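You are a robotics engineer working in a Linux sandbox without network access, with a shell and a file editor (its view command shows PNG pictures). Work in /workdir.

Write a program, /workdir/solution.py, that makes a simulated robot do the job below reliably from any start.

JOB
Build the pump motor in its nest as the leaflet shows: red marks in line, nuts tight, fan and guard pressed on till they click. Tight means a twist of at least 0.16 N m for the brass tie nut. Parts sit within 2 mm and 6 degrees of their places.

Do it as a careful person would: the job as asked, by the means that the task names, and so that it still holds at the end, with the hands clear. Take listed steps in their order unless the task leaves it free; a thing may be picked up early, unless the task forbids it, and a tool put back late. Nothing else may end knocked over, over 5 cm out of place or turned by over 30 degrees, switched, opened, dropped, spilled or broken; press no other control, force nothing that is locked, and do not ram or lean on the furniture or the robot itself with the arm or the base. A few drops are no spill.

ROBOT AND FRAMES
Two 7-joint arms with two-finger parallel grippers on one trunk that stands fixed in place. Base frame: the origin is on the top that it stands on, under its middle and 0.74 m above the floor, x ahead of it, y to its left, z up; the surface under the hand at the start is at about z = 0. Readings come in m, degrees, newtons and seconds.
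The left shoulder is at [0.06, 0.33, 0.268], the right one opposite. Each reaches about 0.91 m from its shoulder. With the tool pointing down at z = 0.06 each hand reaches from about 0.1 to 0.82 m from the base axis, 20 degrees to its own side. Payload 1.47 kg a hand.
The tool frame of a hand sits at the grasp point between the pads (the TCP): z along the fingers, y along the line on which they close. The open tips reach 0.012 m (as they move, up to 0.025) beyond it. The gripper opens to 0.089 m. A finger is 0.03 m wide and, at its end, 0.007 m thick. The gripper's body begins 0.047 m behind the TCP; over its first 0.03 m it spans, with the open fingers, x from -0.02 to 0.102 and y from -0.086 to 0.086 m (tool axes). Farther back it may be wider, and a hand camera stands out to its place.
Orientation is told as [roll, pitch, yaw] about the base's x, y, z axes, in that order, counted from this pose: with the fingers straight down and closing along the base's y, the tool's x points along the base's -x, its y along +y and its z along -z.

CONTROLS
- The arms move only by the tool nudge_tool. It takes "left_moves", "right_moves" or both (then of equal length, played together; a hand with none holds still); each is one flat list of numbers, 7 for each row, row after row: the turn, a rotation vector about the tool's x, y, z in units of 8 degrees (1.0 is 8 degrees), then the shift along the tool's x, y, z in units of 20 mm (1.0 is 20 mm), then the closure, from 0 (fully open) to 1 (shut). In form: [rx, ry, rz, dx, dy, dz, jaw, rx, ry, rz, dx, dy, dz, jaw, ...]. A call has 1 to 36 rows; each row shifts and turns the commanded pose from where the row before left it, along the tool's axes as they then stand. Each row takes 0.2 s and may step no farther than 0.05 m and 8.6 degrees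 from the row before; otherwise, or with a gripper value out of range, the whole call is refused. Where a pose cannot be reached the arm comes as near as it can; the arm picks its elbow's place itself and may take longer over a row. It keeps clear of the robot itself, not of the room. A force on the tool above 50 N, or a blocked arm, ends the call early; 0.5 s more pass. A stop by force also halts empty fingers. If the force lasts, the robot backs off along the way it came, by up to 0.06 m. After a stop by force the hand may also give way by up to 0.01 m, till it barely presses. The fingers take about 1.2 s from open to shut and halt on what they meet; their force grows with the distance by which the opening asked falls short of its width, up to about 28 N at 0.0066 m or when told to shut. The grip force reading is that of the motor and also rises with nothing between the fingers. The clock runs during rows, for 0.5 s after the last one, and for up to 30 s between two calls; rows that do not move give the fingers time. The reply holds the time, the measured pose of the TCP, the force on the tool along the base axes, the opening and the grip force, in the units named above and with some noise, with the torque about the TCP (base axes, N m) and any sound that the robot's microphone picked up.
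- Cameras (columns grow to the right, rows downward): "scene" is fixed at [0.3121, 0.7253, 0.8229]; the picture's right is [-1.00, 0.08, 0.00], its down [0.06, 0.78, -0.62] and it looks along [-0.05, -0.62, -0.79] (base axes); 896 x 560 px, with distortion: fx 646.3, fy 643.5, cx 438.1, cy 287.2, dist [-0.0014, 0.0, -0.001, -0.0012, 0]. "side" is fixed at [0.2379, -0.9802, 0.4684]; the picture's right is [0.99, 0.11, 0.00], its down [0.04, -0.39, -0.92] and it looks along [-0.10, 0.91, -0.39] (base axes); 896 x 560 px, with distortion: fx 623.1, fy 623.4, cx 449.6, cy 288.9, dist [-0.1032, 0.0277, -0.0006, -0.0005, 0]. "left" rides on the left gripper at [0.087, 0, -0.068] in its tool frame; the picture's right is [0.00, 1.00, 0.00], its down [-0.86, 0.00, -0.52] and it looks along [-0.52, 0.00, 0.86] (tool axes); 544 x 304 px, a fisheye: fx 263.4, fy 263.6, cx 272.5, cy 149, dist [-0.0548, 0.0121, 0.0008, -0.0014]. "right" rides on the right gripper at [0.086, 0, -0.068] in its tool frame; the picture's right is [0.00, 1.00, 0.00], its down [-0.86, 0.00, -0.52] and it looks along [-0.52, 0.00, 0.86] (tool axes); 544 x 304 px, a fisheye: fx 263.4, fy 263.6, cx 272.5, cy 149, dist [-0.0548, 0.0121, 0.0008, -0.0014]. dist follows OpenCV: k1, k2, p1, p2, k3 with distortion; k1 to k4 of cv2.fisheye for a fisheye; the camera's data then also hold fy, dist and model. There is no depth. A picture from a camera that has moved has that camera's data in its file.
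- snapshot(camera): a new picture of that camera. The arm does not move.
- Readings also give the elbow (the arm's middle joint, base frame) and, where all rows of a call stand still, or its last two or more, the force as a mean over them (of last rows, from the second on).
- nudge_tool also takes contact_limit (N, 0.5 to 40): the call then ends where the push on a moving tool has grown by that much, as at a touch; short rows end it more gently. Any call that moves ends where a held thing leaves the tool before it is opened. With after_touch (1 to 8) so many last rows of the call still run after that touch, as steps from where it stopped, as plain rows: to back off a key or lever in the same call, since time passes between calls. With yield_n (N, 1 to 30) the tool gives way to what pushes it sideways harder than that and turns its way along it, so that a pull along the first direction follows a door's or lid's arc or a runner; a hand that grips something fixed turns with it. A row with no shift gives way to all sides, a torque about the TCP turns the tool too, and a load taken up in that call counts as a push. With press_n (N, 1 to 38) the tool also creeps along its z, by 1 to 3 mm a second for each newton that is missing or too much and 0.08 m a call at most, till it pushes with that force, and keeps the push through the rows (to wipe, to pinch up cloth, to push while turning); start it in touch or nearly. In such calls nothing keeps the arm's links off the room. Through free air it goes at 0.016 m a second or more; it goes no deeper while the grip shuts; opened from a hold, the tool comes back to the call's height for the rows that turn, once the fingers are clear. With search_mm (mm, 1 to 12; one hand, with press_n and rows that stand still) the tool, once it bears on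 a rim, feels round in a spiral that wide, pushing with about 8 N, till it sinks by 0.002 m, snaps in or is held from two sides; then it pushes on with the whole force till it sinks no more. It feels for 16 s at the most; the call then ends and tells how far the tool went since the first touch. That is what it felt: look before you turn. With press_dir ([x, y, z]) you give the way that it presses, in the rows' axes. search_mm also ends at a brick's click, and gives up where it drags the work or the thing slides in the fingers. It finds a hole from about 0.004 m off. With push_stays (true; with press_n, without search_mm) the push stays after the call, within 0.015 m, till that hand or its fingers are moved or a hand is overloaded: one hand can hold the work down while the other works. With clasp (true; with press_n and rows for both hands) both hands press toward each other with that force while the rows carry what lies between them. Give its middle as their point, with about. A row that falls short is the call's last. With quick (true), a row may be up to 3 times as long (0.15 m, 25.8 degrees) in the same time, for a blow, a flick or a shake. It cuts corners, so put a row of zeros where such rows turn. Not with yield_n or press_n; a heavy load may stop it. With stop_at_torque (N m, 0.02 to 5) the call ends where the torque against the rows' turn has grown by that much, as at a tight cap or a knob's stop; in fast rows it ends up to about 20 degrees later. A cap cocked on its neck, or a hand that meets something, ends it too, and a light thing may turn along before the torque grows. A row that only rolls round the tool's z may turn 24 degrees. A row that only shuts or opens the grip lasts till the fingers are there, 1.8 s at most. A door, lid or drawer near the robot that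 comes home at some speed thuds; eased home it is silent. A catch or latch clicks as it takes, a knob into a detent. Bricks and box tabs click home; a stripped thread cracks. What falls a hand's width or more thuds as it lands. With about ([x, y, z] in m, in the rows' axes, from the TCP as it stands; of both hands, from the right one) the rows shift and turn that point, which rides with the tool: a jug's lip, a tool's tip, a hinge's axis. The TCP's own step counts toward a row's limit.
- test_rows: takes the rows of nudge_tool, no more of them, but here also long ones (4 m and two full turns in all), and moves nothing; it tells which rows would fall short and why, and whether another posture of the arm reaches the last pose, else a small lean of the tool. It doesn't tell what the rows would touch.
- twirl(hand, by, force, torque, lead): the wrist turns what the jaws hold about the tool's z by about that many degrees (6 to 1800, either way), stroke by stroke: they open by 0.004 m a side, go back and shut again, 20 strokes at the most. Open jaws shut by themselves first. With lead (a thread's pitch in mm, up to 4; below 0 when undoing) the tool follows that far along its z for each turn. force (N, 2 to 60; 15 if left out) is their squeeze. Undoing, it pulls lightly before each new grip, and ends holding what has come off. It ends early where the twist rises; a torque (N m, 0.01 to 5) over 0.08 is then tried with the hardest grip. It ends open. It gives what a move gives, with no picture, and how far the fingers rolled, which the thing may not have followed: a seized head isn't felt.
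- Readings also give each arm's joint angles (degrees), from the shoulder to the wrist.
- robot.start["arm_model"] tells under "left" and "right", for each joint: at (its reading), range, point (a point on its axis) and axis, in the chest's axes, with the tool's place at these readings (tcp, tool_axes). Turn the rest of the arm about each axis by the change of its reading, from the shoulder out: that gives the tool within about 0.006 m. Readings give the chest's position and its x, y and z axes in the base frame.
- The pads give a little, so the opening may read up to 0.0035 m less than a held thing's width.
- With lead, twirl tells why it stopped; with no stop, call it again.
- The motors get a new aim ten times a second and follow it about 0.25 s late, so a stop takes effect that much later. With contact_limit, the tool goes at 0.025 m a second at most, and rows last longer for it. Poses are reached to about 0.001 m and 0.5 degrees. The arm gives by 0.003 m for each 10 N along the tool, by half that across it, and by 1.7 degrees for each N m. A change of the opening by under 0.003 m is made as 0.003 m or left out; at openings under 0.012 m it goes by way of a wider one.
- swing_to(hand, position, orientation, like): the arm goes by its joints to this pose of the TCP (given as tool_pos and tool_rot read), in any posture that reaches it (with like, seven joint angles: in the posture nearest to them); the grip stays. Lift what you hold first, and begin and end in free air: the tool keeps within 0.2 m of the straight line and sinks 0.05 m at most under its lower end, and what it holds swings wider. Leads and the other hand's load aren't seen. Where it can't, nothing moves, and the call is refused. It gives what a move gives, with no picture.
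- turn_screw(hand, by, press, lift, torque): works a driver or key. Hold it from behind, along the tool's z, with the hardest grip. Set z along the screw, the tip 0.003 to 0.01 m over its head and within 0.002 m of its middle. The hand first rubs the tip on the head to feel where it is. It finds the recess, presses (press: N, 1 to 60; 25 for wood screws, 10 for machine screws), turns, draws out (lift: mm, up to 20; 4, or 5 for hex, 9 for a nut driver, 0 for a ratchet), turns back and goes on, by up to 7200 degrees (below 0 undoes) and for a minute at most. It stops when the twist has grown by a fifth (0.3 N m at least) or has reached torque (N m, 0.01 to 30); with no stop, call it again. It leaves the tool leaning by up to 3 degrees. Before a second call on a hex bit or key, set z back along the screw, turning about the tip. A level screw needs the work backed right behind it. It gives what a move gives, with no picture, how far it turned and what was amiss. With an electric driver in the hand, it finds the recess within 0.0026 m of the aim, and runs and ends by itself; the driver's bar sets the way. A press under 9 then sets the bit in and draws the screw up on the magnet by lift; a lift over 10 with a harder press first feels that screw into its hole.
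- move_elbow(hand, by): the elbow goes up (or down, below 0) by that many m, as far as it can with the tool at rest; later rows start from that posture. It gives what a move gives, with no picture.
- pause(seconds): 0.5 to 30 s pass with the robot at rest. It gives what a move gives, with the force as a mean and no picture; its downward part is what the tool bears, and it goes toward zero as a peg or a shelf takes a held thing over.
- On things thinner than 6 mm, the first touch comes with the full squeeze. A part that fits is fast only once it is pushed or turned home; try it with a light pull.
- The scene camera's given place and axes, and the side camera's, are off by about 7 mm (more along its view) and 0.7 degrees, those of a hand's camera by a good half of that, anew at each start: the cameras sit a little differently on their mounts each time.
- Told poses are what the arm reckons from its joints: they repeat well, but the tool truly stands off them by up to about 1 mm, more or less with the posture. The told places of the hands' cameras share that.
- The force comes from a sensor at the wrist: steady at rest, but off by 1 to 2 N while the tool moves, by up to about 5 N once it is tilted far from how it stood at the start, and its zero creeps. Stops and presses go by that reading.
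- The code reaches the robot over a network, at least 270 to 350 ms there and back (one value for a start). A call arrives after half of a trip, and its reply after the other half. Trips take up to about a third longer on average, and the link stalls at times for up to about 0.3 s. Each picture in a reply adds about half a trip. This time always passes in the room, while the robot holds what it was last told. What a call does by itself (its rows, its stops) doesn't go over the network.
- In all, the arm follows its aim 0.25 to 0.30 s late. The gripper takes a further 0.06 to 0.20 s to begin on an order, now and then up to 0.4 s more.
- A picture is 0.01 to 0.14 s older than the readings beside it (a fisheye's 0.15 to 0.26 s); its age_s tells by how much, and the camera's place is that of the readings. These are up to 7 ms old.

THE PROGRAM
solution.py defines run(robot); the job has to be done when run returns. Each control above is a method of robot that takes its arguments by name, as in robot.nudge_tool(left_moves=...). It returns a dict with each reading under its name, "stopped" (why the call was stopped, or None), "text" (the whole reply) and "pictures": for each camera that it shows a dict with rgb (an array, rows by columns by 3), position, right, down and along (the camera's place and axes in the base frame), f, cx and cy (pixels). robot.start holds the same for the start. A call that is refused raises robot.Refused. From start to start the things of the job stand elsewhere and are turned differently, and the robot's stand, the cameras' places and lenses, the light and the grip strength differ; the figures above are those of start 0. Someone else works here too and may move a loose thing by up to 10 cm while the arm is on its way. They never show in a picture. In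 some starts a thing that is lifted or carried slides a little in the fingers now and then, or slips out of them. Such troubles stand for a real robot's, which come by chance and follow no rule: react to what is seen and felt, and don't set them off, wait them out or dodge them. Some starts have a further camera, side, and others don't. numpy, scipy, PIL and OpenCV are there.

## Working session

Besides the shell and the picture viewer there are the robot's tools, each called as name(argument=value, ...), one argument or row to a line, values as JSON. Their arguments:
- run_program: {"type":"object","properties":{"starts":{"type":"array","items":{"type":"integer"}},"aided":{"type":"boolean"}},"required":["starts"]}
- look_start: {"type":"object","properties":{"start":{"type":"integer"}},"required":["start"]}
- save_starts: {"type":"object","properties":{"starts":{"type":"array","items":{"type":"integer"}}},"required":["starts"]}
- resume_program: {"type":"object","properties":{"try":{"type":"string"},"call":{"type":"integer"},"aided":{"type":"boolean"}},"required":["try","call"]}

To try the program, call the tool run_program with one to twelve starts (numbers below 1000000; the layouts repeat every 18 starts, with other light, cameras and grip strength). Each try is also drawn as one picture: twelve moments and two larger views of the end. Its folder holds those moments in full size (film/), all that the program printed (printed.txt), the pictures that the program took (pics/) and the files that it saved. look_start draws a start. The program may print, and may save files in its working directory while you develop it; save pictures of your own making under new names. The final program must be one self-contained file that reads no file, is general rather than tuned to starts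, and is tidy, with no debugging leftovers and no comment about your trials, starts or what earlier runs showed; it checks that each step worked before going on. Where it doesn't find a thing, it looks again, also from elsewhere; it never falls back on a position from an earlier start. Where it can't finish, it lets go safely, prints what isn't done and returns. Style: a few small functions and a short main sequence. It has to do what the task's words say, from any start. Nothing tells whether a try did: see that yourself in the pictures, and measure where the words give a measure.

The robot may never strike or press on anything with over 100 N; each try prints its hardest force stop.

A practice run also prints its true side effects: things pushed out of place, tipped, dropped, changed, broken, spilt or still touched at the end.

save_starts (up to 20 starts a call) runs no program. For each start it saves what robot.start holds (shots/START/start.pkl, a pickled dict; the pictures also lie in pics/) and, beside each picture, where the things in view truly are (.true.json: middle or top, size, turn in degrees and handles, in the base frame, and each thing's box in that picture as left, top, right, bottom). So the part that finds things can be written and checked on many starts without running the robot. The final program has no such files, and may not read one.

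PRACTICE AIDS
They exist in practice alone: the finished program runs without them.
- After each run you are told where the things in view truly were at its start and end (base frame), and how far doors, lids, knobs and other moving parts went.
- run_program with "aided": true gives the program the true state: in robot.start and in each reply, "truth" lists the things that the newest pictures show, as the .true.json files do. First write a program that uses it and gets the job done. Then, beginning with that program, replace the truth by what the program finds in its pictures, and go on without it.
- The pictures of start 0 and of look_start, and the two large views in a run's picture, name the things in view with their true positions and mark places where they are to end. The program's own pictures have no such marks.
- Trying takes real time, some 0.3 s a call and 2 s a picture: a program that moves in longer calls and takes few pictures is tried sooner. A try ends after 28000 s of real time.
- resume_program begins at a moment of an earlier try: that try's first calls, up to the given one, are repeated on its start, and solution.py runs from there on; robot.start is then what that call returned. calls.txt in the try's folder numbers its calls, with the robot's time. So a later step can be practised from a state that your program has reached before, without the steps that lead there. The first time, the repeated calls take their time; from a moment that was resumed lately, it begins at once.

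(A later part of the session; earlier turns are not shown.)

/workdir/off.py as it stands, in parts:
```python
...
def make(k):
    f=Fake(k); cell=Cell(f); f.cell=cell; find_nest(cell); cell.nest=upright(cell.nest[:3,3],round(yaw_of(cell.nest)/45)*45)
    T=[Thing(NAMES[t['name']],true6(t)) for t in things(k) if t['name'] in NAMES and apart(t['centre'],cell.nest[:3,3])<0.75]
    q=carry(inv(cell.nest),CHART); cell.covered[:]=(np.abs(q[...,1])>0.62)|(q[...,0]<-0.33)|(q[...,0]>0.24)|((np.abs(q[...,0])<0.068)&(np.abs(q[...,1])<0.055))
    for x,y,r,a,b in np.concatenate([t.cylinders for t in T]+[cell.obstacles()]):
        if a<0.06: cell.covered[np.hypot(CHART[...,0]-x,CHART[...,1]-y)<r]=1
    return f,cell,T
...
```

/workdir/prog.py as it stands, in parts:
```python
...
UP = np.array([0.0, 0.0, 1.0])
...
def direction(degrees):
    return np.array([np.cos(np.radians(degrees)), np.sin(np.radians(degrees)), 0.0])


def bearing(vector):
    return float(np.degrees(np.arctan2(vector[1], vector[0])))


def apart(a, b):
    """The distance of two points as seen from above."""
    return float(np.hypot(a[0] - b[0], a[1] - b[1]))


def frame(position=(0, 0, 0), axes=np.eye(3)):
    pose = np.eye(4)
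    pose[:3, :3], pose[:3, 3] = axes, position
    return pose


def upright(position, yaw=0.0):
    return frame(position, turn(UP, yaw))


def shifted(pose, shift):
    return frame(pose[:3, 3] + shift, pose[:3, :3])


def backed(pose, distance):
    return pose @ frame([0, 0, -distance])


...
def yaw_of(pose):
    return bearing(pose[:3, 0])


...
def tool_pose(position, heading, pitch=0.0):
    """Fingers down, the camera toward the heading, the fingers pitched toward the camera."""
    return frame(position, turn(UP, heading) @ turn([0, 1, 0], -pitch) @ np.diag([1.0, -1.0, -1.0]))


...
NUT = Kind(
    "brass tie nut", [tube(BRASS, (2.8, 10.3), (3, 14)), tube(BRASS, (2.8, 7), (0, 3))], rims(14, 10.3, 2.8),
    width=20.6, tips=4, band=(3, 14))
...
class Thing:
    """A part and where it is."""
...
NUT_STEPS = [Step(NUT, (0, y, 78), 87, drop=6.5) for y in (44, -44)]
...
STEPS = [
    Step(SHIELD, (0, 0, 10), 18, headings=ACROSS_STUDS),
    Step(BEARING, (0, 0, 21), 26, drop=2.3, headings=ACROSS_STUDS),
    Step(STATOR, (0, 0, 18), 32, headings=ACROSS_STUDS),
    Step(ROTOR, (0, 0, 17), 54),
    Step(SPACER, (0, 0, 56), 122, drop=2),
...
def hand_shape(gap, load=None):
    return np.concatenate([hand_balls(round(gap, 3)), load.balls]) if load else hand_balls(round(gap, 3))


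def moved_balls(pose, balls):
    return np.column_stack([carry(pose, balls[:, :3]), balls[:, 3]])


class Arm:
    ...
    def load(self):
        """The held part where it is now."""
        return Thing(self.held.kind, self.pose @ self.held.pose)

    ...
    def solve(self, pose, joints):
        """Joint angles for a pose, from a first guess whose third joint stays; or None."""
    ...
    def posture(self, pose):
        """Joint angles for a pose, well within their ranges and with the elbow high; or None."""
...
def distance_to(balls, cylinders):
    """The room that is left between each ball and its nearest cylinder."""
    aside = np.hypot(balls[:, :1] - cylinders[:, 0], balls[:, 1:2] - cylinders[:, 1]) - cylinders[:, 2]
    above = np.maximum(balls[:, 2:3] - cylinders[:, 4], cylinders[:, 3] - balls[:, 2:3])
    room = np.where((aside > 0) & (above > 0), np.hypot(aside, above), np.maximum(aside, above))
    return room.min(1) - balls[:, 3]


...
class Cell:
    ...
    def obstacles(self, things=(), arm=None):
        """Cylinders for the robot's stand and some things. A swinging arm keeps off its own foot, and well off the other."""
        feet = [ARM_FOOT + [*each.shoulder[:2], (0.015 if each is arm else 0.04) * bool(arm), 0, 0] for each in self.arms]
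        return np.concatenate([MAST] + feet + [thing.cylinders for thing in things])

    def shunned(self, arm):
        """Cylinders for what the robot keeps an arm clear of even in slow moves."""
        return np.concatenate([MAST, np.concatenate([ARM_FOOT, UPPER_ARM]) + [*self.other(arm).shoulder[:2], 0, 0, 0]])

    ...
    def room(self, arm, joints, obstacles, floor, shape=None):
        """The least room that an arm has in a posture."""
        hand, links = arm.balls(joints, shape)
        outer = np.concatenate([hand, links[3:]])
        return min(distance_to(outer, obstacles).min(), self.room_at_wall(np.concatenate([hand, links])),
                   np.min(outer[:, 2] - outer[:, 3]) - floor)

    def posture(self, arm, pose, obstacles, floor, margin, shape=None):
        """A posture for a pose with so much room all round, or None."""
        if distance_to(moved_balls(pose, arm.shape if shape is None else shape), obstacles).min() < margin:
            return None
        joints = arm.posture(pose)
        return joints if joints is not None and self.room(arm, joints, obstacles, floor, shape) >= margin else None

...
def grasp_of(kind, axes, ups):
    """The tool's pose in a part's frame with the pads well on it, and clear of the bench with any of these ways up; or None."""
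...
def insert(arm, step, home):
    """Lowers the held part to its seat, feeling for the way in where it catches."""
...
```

```bash
cd /workdir; cat src/p8*; cat wrap.py
```

```text
# ---------------------------------------------------------------- handling parts

NUT_TORQUE, LEAST_TORQUE = 0.24, 0.175
NUT_RUN = 1800      # degrees that bring a nut to half a turn above its ear
PLATE_WIDTH = 0.043     # of the eccentric


def enter(cell, way):
    """Brings a hand to the first pose of a way, if it can follow all of it."""
    arm, poses = way.arm, [*way.poses, way.goal]
    if not (cell.make_way(arm, way.joints) and arm.may_follow(way.joints, poses)
            and cell.travel(arm, way.gate, way.joints) and arm.can_follow(poses, 0.03)):
        return False
    arm.descend(poses[:1])
    return True


def reach_over(cell, wanted):
    """Brings an open hand high over a part, or else over a neighbour that may be in the way. Returns that and its taking."""
    for thing in sorted(cell.things, key=lambda thing: apart(thing.centre, wanted.centre)):
        for taking in itertools.islice(takings(cell, thing), 150 * (apart(thing.centre, wanted.centre) < 0.13)):
            if abs(taking.way.arm.asked_gap - approach_gap(thing.kind)) > MM:
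                taking.way.arm.open_to(approach_gap(thing.kind))
            if enter(cell, taking.way):
                return thing, taking
    raise Trouble(f"no hand can get at the {wanted.kind.name}")


def take(cell, wanted):
    """Grips a part, or a neighbour that is in its way, and lifts it."""
    thing, taking = reach_over(cell, wanted)
    arm, kind, planned, bend = taking.way.arm, thing.kind, taking.way.goal, taking.way.poses[-1]
    views = [cell.screen(arm.look(), thing)]
    thing = confirm(cell, thing, judge(views, taking.thing))
    arm.descend([bend])
    views.append(cell.screen(arm.look(), thing))
    thing = confirm(cell, thing, measure(views if judge(views[1:], thing)[0] > 0.6 else views[1:], thing))
    pose = (fit_part(views[1:], thing, 2, 0.2, 0.05)[1] if thing.plain else thing).pose @ taking.grasp
    if norm(pose[:3, 3] - planned[:3, 3]) > 8 * MM or np.abs(pose - planned).max() > 0.15 or thing.plain != taking.thing.plain:
        raise Mishap(f"the {kind.name} lies otherwise than it seemed")
    back = bend[:3, 3] - planned[:3, 3]
    arm.way = [point + pose[:3, 3] - planned[:3, 3] for point in [bend[:3, 3], *arm.way]]
    if not arm.move(shifted(pose, back * 0.01 / norm(back)), 5 * MM, contact_limit=5)["stopped"]:
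        arm.move(pose, 2.5 * MM, contact_limit=5)
    if arm.off(pose) < 3 * MM:
        arm.grip()
    if not -4 * MM < arm.gap - kind.width * MM < 3 * MM:
        cell.spoilt.append((arm, pose))
        arm.open_to(approach_gap(kind))
        raise Mishap(f"the fingers didn't close on the {kind.name}")
    held = inv(arm.pose) @ pose @ inv(taking.grasp)
    held[1, 3] = inv(taking.grasp)[1, 3]
    cell.things.remove(thing)
    arm.held = Thing(kind, held)
    arm.withdraw()
    return taking


def set_aside(cell, arm):
    """Sets the held part down on a bare spot."""
    for way, thing in itertools.islice(puttings(cell, arm), 30):
        arm.withdraw()
        if enter(cell, way):
            cell.screen(arm.look())
            if cell.crowding(thing.balls) == 0:
                break
    else:
        raise Trouble(f"there is no bare spot for the {arm.held.kind.name}")
    arm.descend([way.poses[-1], shifted(way.goal, 0.014 * UP)])
    for _ in range(2):
        if arm.pose[2, 3] > way.goal[2, 3] + 2.5 * MM:
            arm.move(shifted(way.goal, -5 * MM * UP), 0.8 * MM, contact_limit=3)
    arm.open_to(approach_gap(thing.kind))
    if thing.plain:
        cell.things.append(thing.levelled)
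    else:
        cell.lost.append(thing)
    arm.withdraw()


def line_up(cell, ways):
    """Brings a hand over the motor, which it measures, as well as what it holds. Returns the arm and its pose at the goal."""
    way = next((way for way in itertools.islice(ways, 12) if enter(cell, way)), None)
    if way is None:
        raise Mishap("the hand can't get over the motor")
    arm, place, views = way.arm, inv(cell.motor) @ way.goal, [way.arm.look()]
    arm.descend(way.poses[1:])
    views.append(arm.look())
    if arm.held:
        thought, load = arm.load, sight_load(views, arm.load)
        place, arm.held = place @ arm.held.pose @ inv(load.pose) @ arm.pose, Thing(load.kind, inv(arm.pose) @ load.pose)
        if np.abs(load.balls - thought.balls).max() > 4.5 * MM:
            raise Mishap(f"the {load.kind.name} slid in the fingers")
    first, second = (sight_motor(cell, view, arm.held)[1] for view in views)
    cell.motor = upright((first + second)[:3, 3] * [0.5, 0.5, 0], yaw_of(first + second))
    return arm, cell.motor @ place


def reach_in(cell, step, grasps, gap):
    """Lowers an open hand round a part that is home, with one of some grasps. Returns the arm."""
    ways = (way for arm in sorted(cell.arms, key=lambda arm: arm.parked) for grasp in grasps
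            for way in itertools.islice(fittings(cell, step, arm, Thing(step.kind, inv(grasp))), 3))
    arm, pose = line_up(cell, ways)
    arm.open_to(gap)
    arm.descend([frame([*pose[:2, 3], arm.pose[2, 3]], pose[:3, :3]), shifted(pose, 0.012 * UP)])
    if arm.move(pose, 2 * MM, rest=2, contact_limit=4)["stopped"] and arm.off(pose) > 2.5 * MM:
        raise Mishap(f"the fingers can't get round the {step.kind.name}")
    return arm


def step_back(cell, arm):
    """Takes the empty hand off the motor, and a picture of it on the way."""
    arm.withdraw(but=1)
    cell.shown = arm.look()
    arm.withdraw()


def insert(arm, step, home):
    """Lowers the held part to its seat, feeling for the way in where it catches."""
    def at(height):
        return shifted(home, (height - step.place[2]) * MM * UP)

    def short():
        return (arm.pose[2, 3] - home[2, 3]) / MM - step.drop

    hover, deepest = arm.pose[2, 3], step.place[2] + step.drop - 4
    arm.way.insert(0, np.r_[home[:2, 3], hover])
    for height, row in ((step.entry + 6, 5), (step.entry + 4, 2), (step.entry - 6, 1), (deepest, 1.2)):
        if height >= deepest and arm.move(at(height), row * MM, rest=2, contact_limit=4)["stopped"]:
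            break
    if short() > 2.5:
        arm.nudge(arm.still(3), press_n=8, search_mm=3)
        arm.way[0][:2] = arm.pose[:2, 3]
    if short() > 2.5:
        raise Mishap(f"the {step.kind.name} stuck {short():.0f} mm short of its seat")


def run_down(cell, arm):
    """Runs the held nut down its stud, short of the ear: drawn down on one side alone, the crankcase would cock."""
    rolled, arm.held = 0, None
    for _ in range(4):
        reply = cell.call("twirl", hand=arm.name, by=NUT_RUN - rolled, force=15, lead=1.0)
        rolled += abs(reply["fingers rolled"])
        if reply["stopped"] or rolled > NUT_RUN - 30:
            break
    arm.open_to(arm.gap)


def tighten(cell, step):
    """Tightens a nut that has been run down. Tells whether it is tight."""
    arm = reach_in(cell, step, [grasp_of(NUT, tool_pose([0, 0, 0], 0)[:3, :3], [])], approach_gap(NUT))
    text = cell.call("twirl", hand=arm.name, by=900, force=15, torque=NUT_TORQUE, lead=1.0)["text"]
    arm.open_to(arm.gap)
    arm.withdraw()
    reached = re.search(r"at about ([\d.]+) N m", text)
    return float(reached[1]) > LEAST_TORQUE if reached else "rose to the torque" in text


def align_marks(cell, step):
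    """Turns the eccentric by the corners of its plate till the red marks are in line. Tells whether they are."""
    for bound in (2.5, 2.5, 3, 4):
        angle = mark_angle(cell, cell.shown)
        if abs(angle) < bound:
            return True
        spin = float(np.clip(angle, -12, 12))
        grasps = [upright([0, 0, 0], spin) @ backed(tool_pose([0.018, 0, 0.004], heading), tip_reach(PLATE_WIDTH))
                  for heading in (0, 180)]
        arm = reach_in(cell, step, grasps, PLATE_WIDTH + 0.0055)
        arm.open_to(PLATE_WIDTH - 0.003)
        arm.move(cell.motor @ upright([0, 0, 0], -spin) @ inv(cell.motor) @ arm.pose, rest=2)
        arm.open_to(PLATE_WIDTH + 0.0055)
        step_back(cell, arm)
    return False


def press_on(cell, arm, clicks):
    """Presses the held part on till it has clicked: in the grip, or else with the fingertips on its top."""
    kind, top = arm.held.kind, arm.load.position[2] + arm.held.kind.height
    if cell.clicks == clicks:
        arm.rise(-0.016, 0.5 * MM, contact_limit=27)
    for force in (32, 40):
        if cell.clicks == clicks:
            arm.open_to(max(arm.gap, kind.width * MM + 0.006) if arm.held else arm.asked_gap)
            arm.rise(top + 0.012 + tip_reach(0.014) - arm.pose[2, 3], 0.01)
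            arm.open_to(0.014)
            arm.rise(-0.008, 0.002, contact_limit=4)
            arm.rise(-0.015 - force * 0.3 * MM, 0.8 * MM, contact_limit=force)
    if cell.clicks == clicks:
        raise Trouble(f"the {kind.name} doesn't click")


def fit(cell, step):
    """Brings a part home. Tells whether it could be taken for that."""
    taking = take(cell, whereabouts(cell, step.kind))
    if taking.rank != DIRECT or taking.thing.kind is not step.kind:
        return False
    arm, clicks = taking.way.arm, cell.clicks
    insert(arm, step, line_up(cell, fittings(cell, step, arm, arm.held))[1])
    if step.kind is NUT:
        run_down(cell, arm)
    elif step.kind in (FAN, GUARD):
        press_on(cell, arm, clicks)
    if arm.held:
        arm.open_to(step.kind.width * MM + 0.006)
    step_back(cell, arm)
    if not seated(cell, cell.shown, step):
        raise Trouble(f"the {step.kind.name} doesn't sit right")
    cell.built.append(Thing(step.kind, cell.motor @ step.seat))
    return True


def lay_flat(cell, step):
    """Takes up a part that leans on something else. Tells whether it lies flat."""
    thing = whereabouts(cell, step.kind)
    return thing.aslant < 12 or not take(cell, thing)


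def clear_nest(cell, step):
    """Takes up a part that the motor would keep the hands from by the time of its step. Tells whether there is none."""
    whereabouts(cell, step.kind)
    later = copy.copy(cell)
    later.built = [Thing(each.kind, cell.motor @ each.seat) for each in STEPS[:STEPS.index(step)]]
    later.things = [thing for thing in cell.things if any(thing.kind is each.kind for each in STEPS[len(later.built):])]
    near = [thing for thing in cell.things if thing.kind is step.kind and apart(thing.centre, cell.nest[:3, 3]) < BY_THE_NEST]
    return not any(take(cell, thing) for thing in near if not any(takings(later, thing, DIRECT)))


def free_hands(cell):
    """Brings the hands up and sets down what they hold."""
    for arm in cell.arms:
        arm.withdraw()
        if arm.held:
            set_aside(cell, arm)


def persist(cell, action, step):
    """Repeats an action till it has worked."""
    cell.refused, cell.doubts = [], 0
    for _ in range(14):
        try:
            free_hands(cell)
            if action(cell, step):
                return
        except (Mishap, cell.robot.Refused) as mishap:
            print(f"Trying again: {mishap}.")
    raise Trouble(f"the {step.kind.name} can't be handled")


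def take_stock(cell, survey):
    """Finds every part, the tall ones first. Moves those that lean on something or stand too near the nest."""
    survey += filter(None, (cell.look_at(spot, 0.145) for spot in carry(cell.nest, SURVEY)))
    for step in sorted(STEPS, key=lambda step: -step.kind.height):
        thing = locate(cell, step.kind, survey)
        persist(cell, lay_flat, step)
        for view in survey:
            view.hide(filling(thing.cylinders))
        if thing not in cell.things:
            survey += filter(None, [cell.look_at(thing.centre)])
    for step in STEPS[1:]:
        persist(cell, clear_nest, step)


def assemble(cell, step):
    """Does a step of the leaflet. The nuts are tightened once both are on; what goes on the eccentric may turn it."""
    persist(cell, fit, step)
    if step is NUT_STEPS[-1]:
        for each in NUT_STEPS:
            persist(cell, tighten, each)
    if step.kind in (ECCENTRIC, RED_BEARING, ROD, COLLAR):
        persist(cell, align_marks, ECCENTRIC_STEP)


def clear_hands(cell):
    """Sets down what is still held and parks the arms."""
    try:
        free_hands(cell)
        for arm in cell.arms if cell.motor is not None else ():
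            arm.parked = arm.parked or any(cell.travel(arm, *spot) for spot in cell.parkings(arm))
    except (Mishap, Trouble, cell.robot.Refused) as trouble:
        print(f"The hands are not clear: {trouble}.")


def run(robot):
    cell = Cell(robot)
    try:
        find_nest(cell)
        take_stock(cell, calibrate_cameras(cell))
        for step in STEPS:
            assemble(cell, step)
        print("The pump motor is built.")
    except (Trouble, Mishap, robot.Refused) as trouble:
        print(f"Stopped: {trouble}. Not fitted: {', '.join(step.kind.name for step in STEPS[len(cell.built):])}.")
    clear_hands(cell)
"""development wrapper: logs what prog.py does, with the truth beside it when aided"""
import os,sys,time,json,pickle,traceback,numpy as np
import prog
from prog import *
from dev import Spy,number
from ds import NAMES,true_pose
KINDS={k.name:k for k in NAMES.values()}
class P(pickle.Pickler):
    def persistent_id(s,o): return o.name if isinstance(o,Kind) else None
class U(pickle.Unpickler):
    def persistent_load(s,i): return KINDS[i]
def short(k): return k.name.replace('-sealed bearing','').split()[-1][:5]
def save(cell,name):
    spy,rd=cell.robot,cell.reading; cell.robot=cell.reading=None; sh=cell.shown; cell.shown=None
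    P(open(f'my/ck_{name}.pkl','wb')).dump((spy.n,cell)); cell.robot,cell.reading,cell.shown=spy,rd,sh; spy.say(f'== {name} at call {spy.n} cpu {time.process_time():.0f}')
def patch(spy,cell,soft=()):
    say=spy.say; known={}
    def err(t):
        if t is None: return ''
        s=f'{short(t.kind)} [{t.position[0]*1e3:.1f} {t.position[1]*1e3:.1f} {t.position[2]*1e3:.1f}] y{yaw_of(t.pose):.0f} t{tilt_of(t.pose):.0f}'
        T=[x for x in spy.seen if NAMES.get(x['name']) is t.kind]
        if not T: return s
        x=min(T,key=lambda x:apart(x['centre'],t.centre)); Q=true_pose(x); d=(t.position-Q[:3,3])*1e3
        return s+f" ERR {d[0]:.1f},{d[1]:.1f},{d[2]:.1f}"+(f" y{wrap(yaw_of(t.pose)-yaw_of(Q),t.kind.period):.1f}" if t.kind.period else '')+(f" truetilt {x['tilt']} c{x['centre']}" if x['tilt']>2 and not(t.kind is ROD and x['tilt']<12) else '')
    def hook(name,before=None,after=None):
        f=getattr(prog,name)
        def g(*a,**k):
            if before: before(*a,**k)
            r=f(*a,**k)
            if after:
                o=after(r,*a,**k)
                if o is not None: return o
            return r
        setattr(prog,name,g)
    def tag(s): spy.tag=s.replace(' ','')
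    hook('calibrate_cameras',lambda c:(say('nest',c.nest[:2,3].round(3),round(yaw_of(c.nest)),'leaflet',c.leaflet[:2,3].round(3),round(yaw_of(c.leaflet))),tag('cal')))
    hook('calibrate',after=lambda r,V,N:say('CAL',len(V),r[1][:2,3].round(4),round(yaw_of(r[1]),1),round(r[2],2)))
    hook('take_stock',lambda c,v:(save(c,'stock'),tag('survey')))
    hook('inspect',lambda c,k,s,w:tag('insp'+short(k)),lambda r,c,k,s,w:say('INSPECT',short(k),s[:2].round(3),f'{r[0]:.2f}',err(r[1])))
    hook('locate',after=lambda r,*a:say('LOCATED',err(r)))
    hook('confirm',lambda c,t,f:say('CONFIRM',f'{f[0]:.2f}',err(f[1])))
    hook('take',lambda c,t:tag('take'+short(t.kind)),lambda r,c,t:say('TAKEN',r.way.arm.name,err(r.way.arm.load)))
    hook('reach_over',after=lambda r,c,w:over(r[1],c,r[0]))
    over=(lambda r,c,t:say('OVER',short(t.kind),r.way.arm.name,'rank',r.rank,'lean',round(lean_of(r.way.goal[2,:3])),'heading',round(yaw_of(r.way.goal)),'crowd',round(c.crowding(moved_balls(r.way.goal,hand_shape(approach_gap(t.kind)))),2)))
    hook('set_aside',lambda c,a:tag('aside'+short(a.held.kind)))
    hook('line_up',lambda c,w:tag('line'+short(STEPS[min(len(c.built),14)].kind)))
    hook('mark_angle',after=lambda r,c,v:say('MARK',round(r,1),'true',[round(wrap(t['yaw']-yaw_of(c.nest)+90),1) for n in ('weighted eccentric','flanged crankcase') for t in spy.seen if t['name']==n]))
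    hook('tighten',after=lambda r,c,s:say('TIGHT',r))
    hook('step_back',lambda c,a:tag('seat'+short(STEPS[min(len(c.built),14)].kind)))
    hook('sight_load',after=lambda r,V,l:say('LOAD',((r.position-l.position)*1e3).round(1),err(r)))
    hook('sight_motor',after=lambda r,c,v,h=None:say('MOTOR',f'{r[0]:.2f}',((r[1]-c.motor)[:2,3]*1e3).round(1),round(yaw_of(r[1])-yaw_of(c.motor),1)))
    hook('insert',lambda a,s,h:say('HOME',(h[:3,3]*1e3).round(1)))
    def after_seated(r,c,v,s):
        out=[]
        for t in spy.seen:
            if t['name'] in NAMES and apart(t['centre'],c.motor[:3,3])<0.06:
                q=carry(inv(c.motor),true_pose(t)[:3,3] if t['name']!='piston rod' else t['centre'])*1e3
                out.append(f"{short(NAMES[t['name']])} {q[0]:.1f},{q[1]:.1f} z{t['foot_top_z'][0]*1e3:.0f} y{wrap(t['yaw']-yaw_of(c.motor)):.0f} t{t['tilt']}")
        say('SEATED',short(s.kind),r,'TRUE','; '.join(out))
        if 'seated' in soft: return True
    hook('seated',after=after_seated)
    hook('persist',lambda c,a,s:save(c,f's{STEPS.index(s)}') if a is prog.fit else None)
    hook('clear_hands',lambda c:save(c,'end'))
    def pr(*a): say('PRINT',*a); print(*a)
    prog.print=pr
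def main(robot,soft=(),steps=None):
    name='new'
    if robot.start['clock']>0:
        name=json.load(open('/workdir/resume.json'))[str(number())]
        n,cell=U(open(name,'rb')).load(); spy=cell.robot=Spy(robot,n); cell.reading=robot.start
    else:
        spy=Spy(robot); cell=Cell(spy)
    patch(spy,cell,soft)
    try:
        if name=='new': prog.find_nest(cell); prog.take_stock(cell,prog.calibrate_cameras(cell))
        for step in STEPS[len(cell.built):steps]: prog.assemble(cell,step)
        prog.print('built')
    except (Trouble,Mishap,robot.Refused) as t: prog.print('STOPPED',t,len(cell.built))
    except Exception: spy.say(traceback.format_exc()); raise
    prog.clear_hands(cell)
```

```bash
cd /workdir; cat ex1.py; cat off.py; cat dev.py; cat fake.py
```

```text
import re,numpy as np
from prog import *
from dev import number
def main(robot):
    cell=Cell(robot); find_nest(cell); out=open('log.txt','w'); n=number()
    def say(*a): print(*a,file=out,flush=True)
    def limit(arm,az,z,heading,pitch,centre,r0=0.27,r1=0.05):
        P=lambda r:backed(tool_pose(centre*[1,1,0]+r*direction(az)+z*UP,heading,pitch),0.025)
        first=P(r0); pre=arm.rows(arm.pose,shifted(first,max(0.2-z,0)*UP),1,90); pre+=arm.rows(shifted(first,max(0.2-z,0)*UP),first,1,90)
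        rs=np.arange(r0,r1,-0.0075); rows=list(pre)
        for a,b in itertools.pairwise(rs): rows+=arm.rows(P(a),P(b),1,90)
        t=robot.test_rows(**{arm.name+'_moves':rows})['text']
        m=re.search(r'\(row (\d+): ([^;]*); short by ([\d.]+)',t)
        if not m: return 'ok' if 'fall' not in t else t[:80]
        i=int(m[1])-len(pre)//7
        why={'other':'o','body':'b','itself':'s'}; w=next((v for k,v in why.items() if k in m[2]),m[2][:30])
        return f'pre{w}' if i<1 else f'{(rs[i]+float(m[3]))*1e3:.0f}{w}'
    def put(arm,pose):
        j=arm.posture(pose); ok=j is not None and cell.travel(arm,pose,j); say('put',arm.name,pose[:3,3].round(2),ok,arm.joints.round()); return ok
    L,R=cell.arms; arm,other=(L,R) if n%36<18 else (R,L); s=other.side
    if n<36:
        put(other,tool_pose(other.shoulder*[1,1,0]+0.42*direction(s*95)+0.38*UP,s*95))
        put(arm,tool_pose([0.3,s*0.1,0.25],s*60))
        for toward,radius,z in ((95,0.42,0.38),(95,0.42,0.16),(60,0.42,0.38),(130,0.36,0.38),(165,0.33,0.38)):
            if not put(other,tool_pose(other.shoulder*[1,1,0]+radius*direction(s*toward)+z*UP,s*toward)): continue
            for z in (0.005,0.085,0.16):
                for rel,name in ((0,'away'),(90,'side')):
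                    say(toward,z,name,[limit(arm,-s*az,z,-s*az+s*rel,0,other.shoulder) for az in (0,25,50,75,100)])
        put(other,tool_pose(other.shoulder*[1,1,0]+0.42*direction(s*95)+0.38*UP,s*95))
        for pitch in (-40,-30,-20,-10,10,20,30,40,50,60):
            for off in (0,30,60):
                say('other pitch',pitch,'off',off,[limit(arm,-s*az,0.003+0.015*abs(np.sin(np.radians(pitch))),-s*(az+off)+180*(pitch>0),pitch,other.shoulder) for az in (0,25,50,75)])
    else:
        s=arm.side; put(other,tool_pose(other.shoulder*[1,1,0]+0.42*direction(-s*95)+0.38*UP,-s*95))
        for az in (0,55,105):
            put(arm,tool_pose(arm.shoulder*[1,1,0]+0.27*direction(-s*min(az,70))+0.25*UP,-s*az))
            for rel in (0,90,-90,160):
                say('own az',az,'rel',rel,[limit(arm,-s*az,z,-s*az+rel,0,arm.shoulder) for z in (0.005,0.05,0.085,0.12,0.16,0.2)])
            for off in (0,25,-25,50,-50):
                say('own az',az,'off',off,[limit(arm,-s*az,0.003+0.015*abs(np.sin(np.radians(p))),-s*(az+off),p,arm.shoulder,0.2,0.04) for p in (-10,-20,-30,-40)])
"""offline flow test: kinematic robot, perception replaced by truth"""
import sys,time,collections; sys.path.insert(0,'/workdir')
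import prog
from ds import *
NESTS=pickle.load(open('/workdir/nests.pkl','rb'))
class Fake:
    class Refused(Exception): pass
    def __init__(s,k):
        s.start=pickle.load(open(f'/workdir/shots/{k}/start.pkl','rb')); s.r=dict(s.start); s.r['text']=''; s.r['stopped']=None; s.n=collections.Counter(); s.width=0; s.bad=[]
    def put(s,hand,pose,joints):
        s.r=dict(s.r); s.r[hand+'_tool_pos']=pose[:3,3].copy(); s.r[hand+'_tool_rot']=Rotation.from_matrix(pose[:3,:3]@TOLD_ZERO).as_euler('xyz',degrees=True); s.r[hand+'_joint angles']=joints
    def swing_to(s,hand,position,orientation,like):
        s.n['swing']+=1
        s.put(hand,frame(position,Rotation.from_euler('xyz',orientation,degrees=True).as_matrix()@TOLD_ZERO),like); return s.r
    def nudge_tool(s,left_moves=None,right_moves=None,**kw):
        s.n['nudge']+=1; arm=s.cell.arms[left_moves is None]; rows=np.reshape(left_moves or right_moves,(-1,7)); P=arm.pose
        assert len(rows)<=36
        for r in rows:
            assert norm(r[3:6])*0.02<=0.05 and norm(r[:3])*8<=8.6
            P=P@frame(r[3:6]*0.02,turn(r[:3],8))
        if kw.get('contact_limit',0)>20: P=arm.pose
        j=arm.solve(P,arm.joints.astype(float))
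        if j is None or (j<arm.limits[:,0]).any() or (j>arm.limits[:,1]).any(): s.bad.append(('ik',P[:3,3].round(3))); j=arm.joints
        s.put(arm.name,P,j); s.r[arm.name+'_finger_gap']=s.width if rows[-1,6]==1 else 0.089*(1-rows[-1,6]); s.r['text']='heard: snap' if kw.get('contact_limit',0)>20 else ''; return s.r
    def test_rows(s,**kw):
        assert len(list(kw.values())[0])<=252
        return dict(text='')
    def twirl(s,**kw): return dict(s.r,text='rose to the torque',**{'fingers rolled':900})
def true6(t):
    P=true_pose(t)
    if t['tilt']>3 and NAMES[t['name']] is ECCENTRIC:
        th=Thing(ECCENTRIC,upright(P[:3,3]*[1,1,0],t['yaw'])@frame([0,0,0],turn(direction(TILTDIR),t['tilt']))); return shifted(th.pose,-th.balls[:,2].min()*UP)
    return P
TILTDIR=0; LIMIT=40
def stub():
    prog.Arm.look=lambda s:SimpleNamespace(arm=s,tool=s.pose)
    prog.Cell.screen=lambda s,v,t=None:v
    prog.judge=prog.measure=lambda v,t:(1,t)
    prog.fit_part=lambda v,t,*a:(1,t)
    prog.sight_load=lambda v,l:l
    prog.sight_motor=lambda c,v,h=None:(1,c.motor)
    prog.seated=lambda *a:True
    import itertools; A=itertools.cycle([0,9,0,0,0]); prog.mark_angle=lambda *a:next(A)
    prog.calibrate=lambda V,N:(V[0].arm.mount,N,1)
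def settle(t):
    if t.aslant<30: return t.levelled
    z=t.pose[:3,2]
    if t.aslant>150: R=turn(np.cross(z,-UP)/(norm(np.cross(z,UP))+1e-9),180-tilt_of(t.pose))
    else: a=np.cross(UP,z); R=turn(a/norm(a),90-tilt_of(t.pose))
    th=Thing(t.kind,frame(t.position,R@t.pose[:3,:3])); return Thing(t.kind,shifted(th.pose,-th.balls[:,2].min()*UP))
def make(k):
    f=Fake(k); cell=Cell(f); f.cell=cell; find_nest(cell); cell.nest=upright(cell.nest[:3,3],round(yaw_of(cell.nest)/45)*45)
    T=[Thing(NAMES[t['name']],true6(t)) for t in things(k) if t['name'] in NAMES and apart(t['centre'],cell.nest[:3,3])<0.75]
    q=carry(inv(cell.nest),CHART); cell.covered[:]=(np.abs(q[...,1])>0.62)|(q[...,0]<-0.33)|(q[...,0]>0.24)|((np.abs(q[...,0])<0.068)&(np.abs(q[...,1])<0.055))
    for x,y,r,a,b in np.concatenate([t.cylinders for t in T]+[cell.obstacles()]):
        if a<0.06: cell.covered[np.hypot(CHART[...,0]-x,CHART[...,1]-y)<r]=1
    return f,cell,T
def one(k,fall=None):
    stub(); t0=time.time(); f,cell,T=make(k); out=[]
    look=Cell.look_at; miss=[]
    def look_at(s,target,*a,**kw):
        v=look(s,target,*a,**kw)
        if v is None: miss.append('X')
        return v
    def locate(cell,kind,survey=()):
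        src=cell.lost if any(t.kind is kind for t in cell.lost) else T
        t=next(t for t in src if t.kind is kind); src.remove(t)
        if src is cell.lost: t=settle(t)
        look_at(cell,t.centre*[1,1,0]); cell.things.append(t); return t
    prog.locate=locate
    ro=prog.reach_over
    def reach_over(cell,thing):
        thing,tk=ro(cell,thing); f.width=thing.kind.width*MM; P=tk.thing.pose@tk.grasp
        back=apart(tk.way.poses[1][:3,3],P[:3,3]); side=apart(tk.way.gate[:3,3],tk.way.poses[0][:3,3])
        out.append(f"{thing.kind.name.split()[-1][:3]}:{tk.way.arm.name[0]}"+(f'*{tk.rank}/{lean_of(P[2,:3]):.0f}' if tk.rank else '')+(f'b{back*1e3:.0f}' if back>0.002 else '')+(f's{side*1e3:.0f}' if side>0.002 else '')); return thing,tk
    prog.reach_over=reach_over
    cell.look_at=lambda *a,**kw:look_at(cell,*a,**kw)
    import signal,traceback
    def alarm(*a): raise Trouble('TIMEOUT in '+'>'.join(x.name for x in traceback.extract_stack() if 'prog' in x.filename))
    signal.signal(signal.SIGALRM,alarm); signal.alarm(LIMIT)
    try:
        calibrate_cameras(cell); miss.append('|')
        for spot in carry(cell.nest,SURVEY): cell.look_at(spot,0.145)
        miss.append('|')
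        if fall:
            dice=np.random.default_rng(k)
            for i,t in enumerate(T):
                if t.kind in fall[0]: T[i]=Thing(t.kind,upright(t.position*[1,1,0],dice.uniform(0,360))@t.kind.any_way[1:][fall[1]])
        for step in sorted(STEPS,key=lambda s:-s.kind.height): locate(cell,step.kind)
        if not fall: persist(cell,lay_flat,STEPS[9])
        for step in STEPS[1:]: persist(cell,clear_nest,step)
        out.append('|')
        for step in STEPS: assemble(cell,step)
        clear_hands(cell)
    except Trouble as e: out.append('TROUBLE '+str(e))
    prog.reach_over=ro; signal.alarm(0)
    return f'{k} {time.time()-t0:.0f}s {dict(f.n)} {"".join(miss)} bad{len(f.bad)} '+' '.join(out)
if __name__=='__main__':
    from multiprocessing import Pool
    for r in Pool(2).imap(one,[int(a) for a in sys.argv[1:]] or range(18)): print(r,flush=True)
import os, json, time, pickle, numpy as np
from PIL import Image
np.set_printoptions(precision=4,suppress=True,linewidth=200)
def number(): return int(os.getcwd().split('start')[-1].split('_')[0])
class Spy:
    """logs calls and saves each snapshot with camera data, readings and truth"""
    def __init__(s,robot,n=0):
        s.robot=robot; s.start=robot.start; s.Refused=robot.Refused; s.last=robot.start; s.n=n; s.tag=''
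        s.note(robot.start); os.makedirs('my',exist_ok=True); s.log=open('log.txt','w')
        pickle.dump(robot.start,open('my/start.pkl','wb'))
    def note(s,r):
        s.seen=r.get('truth') or getattr(s,'seen',[])
    def say(s,*a,**k): print(*a,file=s.log,flush=True)
    def __getattr__(s,name):
        if name.startswith('__'): raise AttributeError(name)
        def call(**kw):
            try: r=getattr(s.robot,name)(**kw)
            except s.Refused as e:
                s.say(f'- {name} REFUSED',str(e)[:200],{k:np.round(v,3).tolist() for k,v in kw.items() if k in('position','like')}); raise
            s.n+=1; s.note(r)
            if name=='snapshot':
                pic=r['pictures'][kw['camera']]
                d=dict(picture=pic,camera=kw['camera'],read={k:v for k,v in s.last.items() if k not in('pictures','text','arm_model','truth')},truth=r.get('truth'),tag=s.tag)
                pickle.dump(d,open(f'my/{s.n:04d}_{s.tag}.pkl','wb')); s.say(f'{s.n} snap {kw["camera"]} {s.tag}')
            elif name=='test_rows': s.say(f'{s.n} test',r['text'][:200])
            else:
                s.last=r; h=kw.get('hand') or ('left' if 'left_moves' in kw else 'right')
                opt=' '.join(f'{k[:7]}={np.round(v,4).tolist() if not isinstance(v,(str,bool)) else v}' for k,v in kw.items() if k not in('hand','left_moves','right_moves','position','orientation','like'))
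                known=('clock','left_','right_','chest','left joints','right joints','truth')
                extra=[l for l in r['text'].split('\n') if not l.startswith(known)]
                f=lambda v:' '.join(map(str,v))
                s.say(f"{s.n} {r['clock']} {name[:5]} {h[0]} {opt} p[{f(np.round(np.array(r[h+'_tool_pos'])*1000,1))}] r[{f(r[h+'_tool_rot'])}] F[{f(r.get(h+'_mean force',r[h+'_wrist_force']))}] g{r[h+'_finger_gap']*1000:.1f}",
                      'q[%s]'%f(np.round(r[h+'_joint angles']).astype(int)) if name=='swing_to' else '',' | '.join(extra)[:420])
            return r
        return call
def save(cell,name):
    spy=cell.robot; cell.robot=None; rd=cell.reading; cell.reading=None
    pickle.dump((spy.n,cell),open(f'my/ck_{name}.pkl','wb')); cell.robot=spy; cell.reading=rd; spy.say(f'== {name} at call {spy.n}')
def resume(robot):
    """resume.json: {start number: checkpoint file}"""
    if robot.start['clock']==0: return None
    n,cell=pickle.load(open(json.load(open('/workdir/resume.json'))[str(number())],'rb'))
    cell.robot=Spy(robot,n); cell.reading=robot.start
    return cell
"""offline stand-in robot: kinematics only"""
import pickle, numpy as np, sys, os
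sys.path.insert(0,'/workdir')
import prog
from scipy.spatial.transform import Rotation
class Fake:
    class Refused(Exception): pass
    def __init__(s,k):
        s.start=pickle.load(open(f'/workdir/shots/{k}/start.pkl','rb')); s.r=dict(s.start); s.r['text']=''; s.swings=0
    def swing_to(s,hand,position,orientation,like):
        s.swings+=1
        s.r=dict(s.r); s.r[hand+'_tool_pos']=list(position); s.r[hand+'_tool_rot']=list(np.round(orientation,2)); s.r[hand+'_joint angles']=list(like); return s.r
    def nudge_tool(s,**kw): return s.r
    def snapshot(s,camera): return dict(pictures={camera:s.start['pictures'][camera]})
```

```bash
cd /workdir; cat > /tmp/d15.py <<'E'
import sys; sys.path.insert(0,'/workdir')
from off import *
f,cell,T=make(15); cell.motor=cell.nest@upright([0,0,0],-90)
cell.built=[Thing(s.kind,cell.motor@s.seat) for s in STEPS[:7]]
print(cell.nest[:3,3],yaw_of(cell.nest))
for arm in cell.arms: print(arm.name,arm.limits.tolist())
for step in NUT_STEPS:
    g=grasp_of(NUT,tool_pose([0,0,0],0)[:3,:3],[]); P=(cell.motor@step.seat)[:3,3]
    for arm in cell.arms:
        print(arm.name,P.round(3),round(apart(P,arm.shoulder),3),round(bearing(P-arm.shoulder)))
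        for rel in (0,30,-30,60,-60,90,-90):
            h=bearing(P-arm.shoulder)+rel; home=upright(P,h)@g; hand=hand_shape(0.027)
            o=[]
            for up,aside in ((0,0),(0.066,0),(0.066,0.045),(0.066,0.02)):
                p=shifted(home,up*UP)@frame([-aside,0,0]); j=arm.posture(p)
                o.append(None if j is None else (j.round().astype(int).tolist()[1:4],round(cell.room(arm,j,cell.shunned(arm),-0.005,hand),3),round(distance_to(moved_balls(p,hand),cell.obstacles()).min(),3)))
            print(' ',rel,o)
E
python /tmp/d15.py
```

```text
[ 0.21  -0.215  0.   ] 0.0
left [[-175.0, 175.0], [-116.0, 118.0], [-175.0, 175.0], [-3.0, 181.0], [-175.0, 175.0], [-95.0, 178.0], [-175.0, 175.0]]
right [[-175.0, 175.0], [-116.0, 118.0], [-175.0, 175.0], [-3.0, 181.0], [-175.0, 175.0], [-95.0, 178.0], [-175.0, 175.0]]
left [ 0.254 -0.215  0.078] 0.579 -70
  0 [([28, 0, 100], np.float64(0.071), np.float64(0.101)), ([23, 0, 95], np.float64(0.064), np.float64(0.094)), ([15, 0, 107], np.float64(0.08), np.float64(0.11)), ([20, 0, 101], np.float64(0.07), np.float64(0.1))]
  30 [([28, 0, 100], np.float64(0.072), np.float64(0.102)), ([23, 0, 95], np.float64(0.066), np.float64(0.096)), ([16, 0, 106], np.float64(0.053), np.float64(0.083)), ([20, 0, 100], np.float64(0.059), np.float64(0.089))]
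  -30 [([28, 0, 100], np.float64(0.061), np.float64(0.091)), ([23, 0, 95], np.float64(0.06), np.float64(0.09)), ([16, 0, 106], np.float64(0.079), np.float64(0.109)), ([20, 0, 100], np.float64(0.068), np.float64(0.098))]
  60 [([28, 0, 100], np.float64(0.075), np.float64(0.105)), ([23, 0, 95], np.float64(0.075), np.float64(0.105)), ([19, 0, 101], np.float64(0.044), np.float64(0.074)), ([22, 0, 98], np.float64(0.062), np.float64(0.092))]
  -60 [([28, 0, 100], np.float64(0.026), np.float64(0.055)), ([23, 0, 95], np.float64(0.024), np.float64(0.054)), ([19, 0, 101], np.float64(0.065), np.float64(0.095)), ([22, 0, 98], np.float64(0.042), np.float64(0.072))]
  90 [([28, 0, 100], np.float64(0.062), np.float64(0.092)), ([23, 0, 95], np.float64(0.062), np.float64(0.092)), ([24, 0, 95], np.float64(0.018), np.float64(0.048)), ([24, 0, 95], np.float64(0.042), np.float64(0.072))]
  -90 [([28, 0, 100], np.float64(0.021), np.float64(0.05)), ([23, 0, 95], np.float64(0.019), np.float64(0.049)), ([24, 0, 95], np.float64(0.063), np.float64(0.093)), ([24, 0, 95], np.float64(0.038), np.float64(0.068))]
right [ 0.254 -0.215  0.078] 0.226 31
  0 [([-43, 0, 173], np.float64(0.087), np.float64(0.091)), ([-51, 0, 166], np.float64(0.153), np.float64(0.091)), ([-66, 0, 171], np.float64(0.153), np.float64(0.046)), ([-57, 0, 168], np.float64(0.153), np.float64(0.071))]
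  30 [([-43, 0, 173], np.float64(0.087), np.float64(0.099)), ([-51, 0, 166], np.float64(0.153), np.float64(0.099)), ([-63, 0, 170], np.float64(0.153), np.float64(0.065)), ([-56, 0, 168], np.float64(0.153), np.float64(0.083))]
  -30 [([-43, 0, 173], np.float64(0.087), np.float64(0.099)), ([-51, 0, 166], np.float64(0.153), np.float64(0.099)), ([-63, 0, 170], np.float64(0.153), np.float64(0.065)), ([-56, 0, 168], np.float64(0.153), np.float64(0.083))]
  60 [([-43, 0, 173], np.float64(0.087), np.float64(0.103)), ([-51, 0, 166], np.float64(0.153), np.float64(0.101)), ([-57, 0, 168], np.float64(0.153), np.float64(0.078)), ([-54, 0, 167], np.float64(0.153), np.float64(0.09))]
  -60 [([-43, 0, 174], np.float64(0.087), np.float64(0.103)), ([-51, 0, 166], np.float64(0.153), np.float64(0.101)), ([-57, 0, 168], np.float64(0.153), np.float64(0.078)), ([-54, 0, 167], np.float64(0.153), np.float64(0.09))]
  90 [([-43, 0, 173], np.float64(0.087), np.float64(0.101)), ([-51, 0, 166], np.float64(0.153), np.float64(0.093)), ([-49, 0, 165], np.float64(0.153), np.float64(0.099)), ([-50, 0, 166], np.float64(0.153), np.float64(0.094))]
  -90 [([-43, 0, 174], np.float64(0.087), np.float64(0.101)), ([-51, 0, 166], np.float64(0.153), np.float64(0.093)), ([-49, 0, 165], np.float64(0.153), np.float64(0.099)), ([-50, 0, 166], np.float64(0.153), np.float64(0.094))]
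left [ 0.166 -0.215  0.078] 0.555 -79
  0 [([24, 0, 106], np.float64(0.005), np.float64(0.035)), ([19, 0, 102], np.float64(0.005), np.float64(0.035)), ([11, 0, 113], np.float64(0.015), np.float64(0.045)), ([15, 0, 107], np.float64(0.008), np.float64(0.038))]
  30 [([24, 0, 106], np.float64(0.002), np.float64(0.032)), ([19, 0, 102], np.float64(-0.006), np.float64(0.024)), ([12, 0, 111], np.float64(0.01), np.float64(0.04)), ([16, 0, 106], np.float64(-0.001), np.float64(0.029))]
  -30 [([24, 0, 106], np.float64(-0.008), np.float64(-0.002)), ([19, 0, 102], np.float64(-0.037), np.float64(-0.007)), ([12, 0, 111], np.float64(-0.003), np.float64(0.027)), ([16, 0, 106], np.float64(-0.023), np.float64(0.007))]
  60 [([24, 0, 106], np.float64(0.003), np.float64(0.033)), ([19, 0, 102], np.float64(-0.0), np.float64(0.03)), ([15, 0, 107], np.float64(-0.018), np.float64(0.012)), ([17, 0, 104], np.float64(-0.01), np.float64(0.02))]
  -60 [([24, 0, 106], np.float64(-0.013), np.float64(-0.008)), ([19, 0, 102], np.float64(-0.051), np.float64(-0.021)), ([15, 0, 107], np.float64(-0.007), np.float64(0.023)), ([17, 0, 104], np.float64(-0.032), np.float64(-0.002))]
  90 [([24, 0, 106], np.float64(0.004), np.float64(0.034)), ([19, 0, 102], np.float64(0.004), np.float64(0.034)), ([19, 0, 101], np.float64(-0.027), np.float64(0.003)), ([19, 0, 102], np.float64(-0.008), np.float64(0.022))]
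  -90 [([24, 0, 106], np.float64(-0.008), np.float64(0.012)), ([19, 0, 102], np.float64(-0.02), np.float64(0.01)), ([19, 0, 101], np.float64(0.004), np.float64(0.034)), ([19, 0, 102], np.float64(-0.011), np.float64(0.019))]
right [ 0.166 -0.215  0.078] 0.156 47
  0 [None, None, None, None]
  30 [None, None, None, None]
  -30 [None, None, None, None]
  60 [None, None, None, None]
  -60 [None, None, None, None]
  90 [None, None, None, None]
  -90 [None, None, None, None]
```

```bash
cd /workdir; cat > /tmp/d15b.py <<'E'
import sys; sys.path.insert(0,'/workdir')
from off import *
f,cell,T=make(15); arm=cell.arms[1]
print(arm.points.round(3)); print(arm.at)
for z in (0.005,0.05,0.082,0.15,0.2):
  o=[]
  for r in (0.22,0.2,0.18,0.17,0.156,0.14,0.13):
    pose=backed(tool_pose(arm.shoulder*[1,1,0]+r*direction(47)+z*UP,47),0.025)
    toward, sense = 47, np.sign(arm.axes[0, 2])
    j=arm.solve(pose, np.array([sense * toward, 0, 0, 120, 0, 60, 0.]))
    o.append(None if j is None else j.round().astype(int)[[1,3,5]].tolist())
  print(z,o)
E
python /tmp/d15b.py
```

```text
[[ 0.06  -0.33   0.268]
 [ 0.06  -0.33   0.268]
 [ 0.051 -0.254  0.551]
 [ 0.052 -0.304  0.564]
 [ 0.066 -0.654  0.588]
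 [ 0.066 -0.654  0.588]
 [ 0.069 -0.73   0.491]]
[-83.   -15.17  -4.89 113.94  -1.31  81.19  92.45]
0.005 [[-23, 179, 24], [-29, 183, 26], [-37, 187, 31], [-43, 189, 34], [-52, 192, 40], [-70, 196, 54], [-95, 201, 74]]
0.05 [[-38, 177, 40], [-45, 181, 45], [-55, 184, 51], [-61, 186, 55], [-70, 189, 62], [-84, 191, 72], [-94, 193, 81]]
0.082 [[-45, 174, 50], [-53, 178, 55], [-62, 181, 61], [-67, 182, 64], [-75, 184, 70], [-85, 186, 78], [-92, 188, 84]]
0.15 [[-53, 166, 66], [-59, 169, 70], [-66, 171, 75], [-70, 172, 78], [-75, 173, 82], [-82, 175, 87], [-86, 175, 90]]
0.2 [[-54, 159, 76], [-60, 161, 79], [-66, 163, 83], [-69, 164, 85], [-73, 165, 88], [-78, 166, 92], [-81, 166, 95]]
```

```bash
cd /workdir; cat ed.py build.sh ev.sh lg.sh; python - <<'E'
import pickle,numpy as np
N=pickle.load(open('nests.pkl','rb'))
print(type(N), len(N))
for k in (15,33,51,11,29,47): 
    try: print(k,np.round(N[k],3) if not hasattr(N[k],'shape') or N[k].ndim==1 else N[k][:3,3].round(3))
    except Exception as e: print(k,e)
E
ls shots | sort -n | tr '\n' ' '
```

```text
def sub(f,a,b):
    f='/workdir/src/'+[x for x in __import__('os').listdir('/workdir/src') if x.startswith(f)][0]
    s=open(f).read(); assert s.count(a)==1,(f,s.count(a),a); open(f,'w').write(s.replace(a,b,1))
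def between(f,a,b,new):
    f='/workdir/src/'+[x for x in __import__('os').listdir('/workdir/src') if x.startswith(f)][0]
    s=open(f).read(); i=s.index(a); j=s.index(b,i) if b else len(s); open(f,'w').write(s[:i]+new+s[j:])
cat /workdir/src/p*.py > /workdir/prog.py
# usage: ev.sh run [from [to]]   events only
if [ -n "$2" ]; then sed -n "/^== $2 at/,/^== ${3:-zzz} at/p" runs/$1/log.txt; else cat runs/$1/log.txt; fi | grep -v '^[0-9]' | cut -c1-${W:-200}
# usage: lg.sh run from to   compact log
sed -n "/^== $2 at/,/^== ${3:-zzz} at/p" runs/$1/log.txt | sed 's/stopped in row/STOP/; s/(\(left\|right\) hand): the force on the tool changed.*//; s/it found no way there; nothing moved//; s/every row is in reach/ok/; s/  *$//' | cut -c1-${W:-170}
<class 'dict'> 18
15 [ 0.21  -0.215  0.   ]
33 33
51 51
11 [0.21  0.195 0.   ]
29 29
47 47
0 1 2 3 4 5 6 7 8 9 10 11 12 13 14 15 16 17 36 37 38 39 40 41 42 43 44 45 46 47 48 49 50 51 52 53 
```

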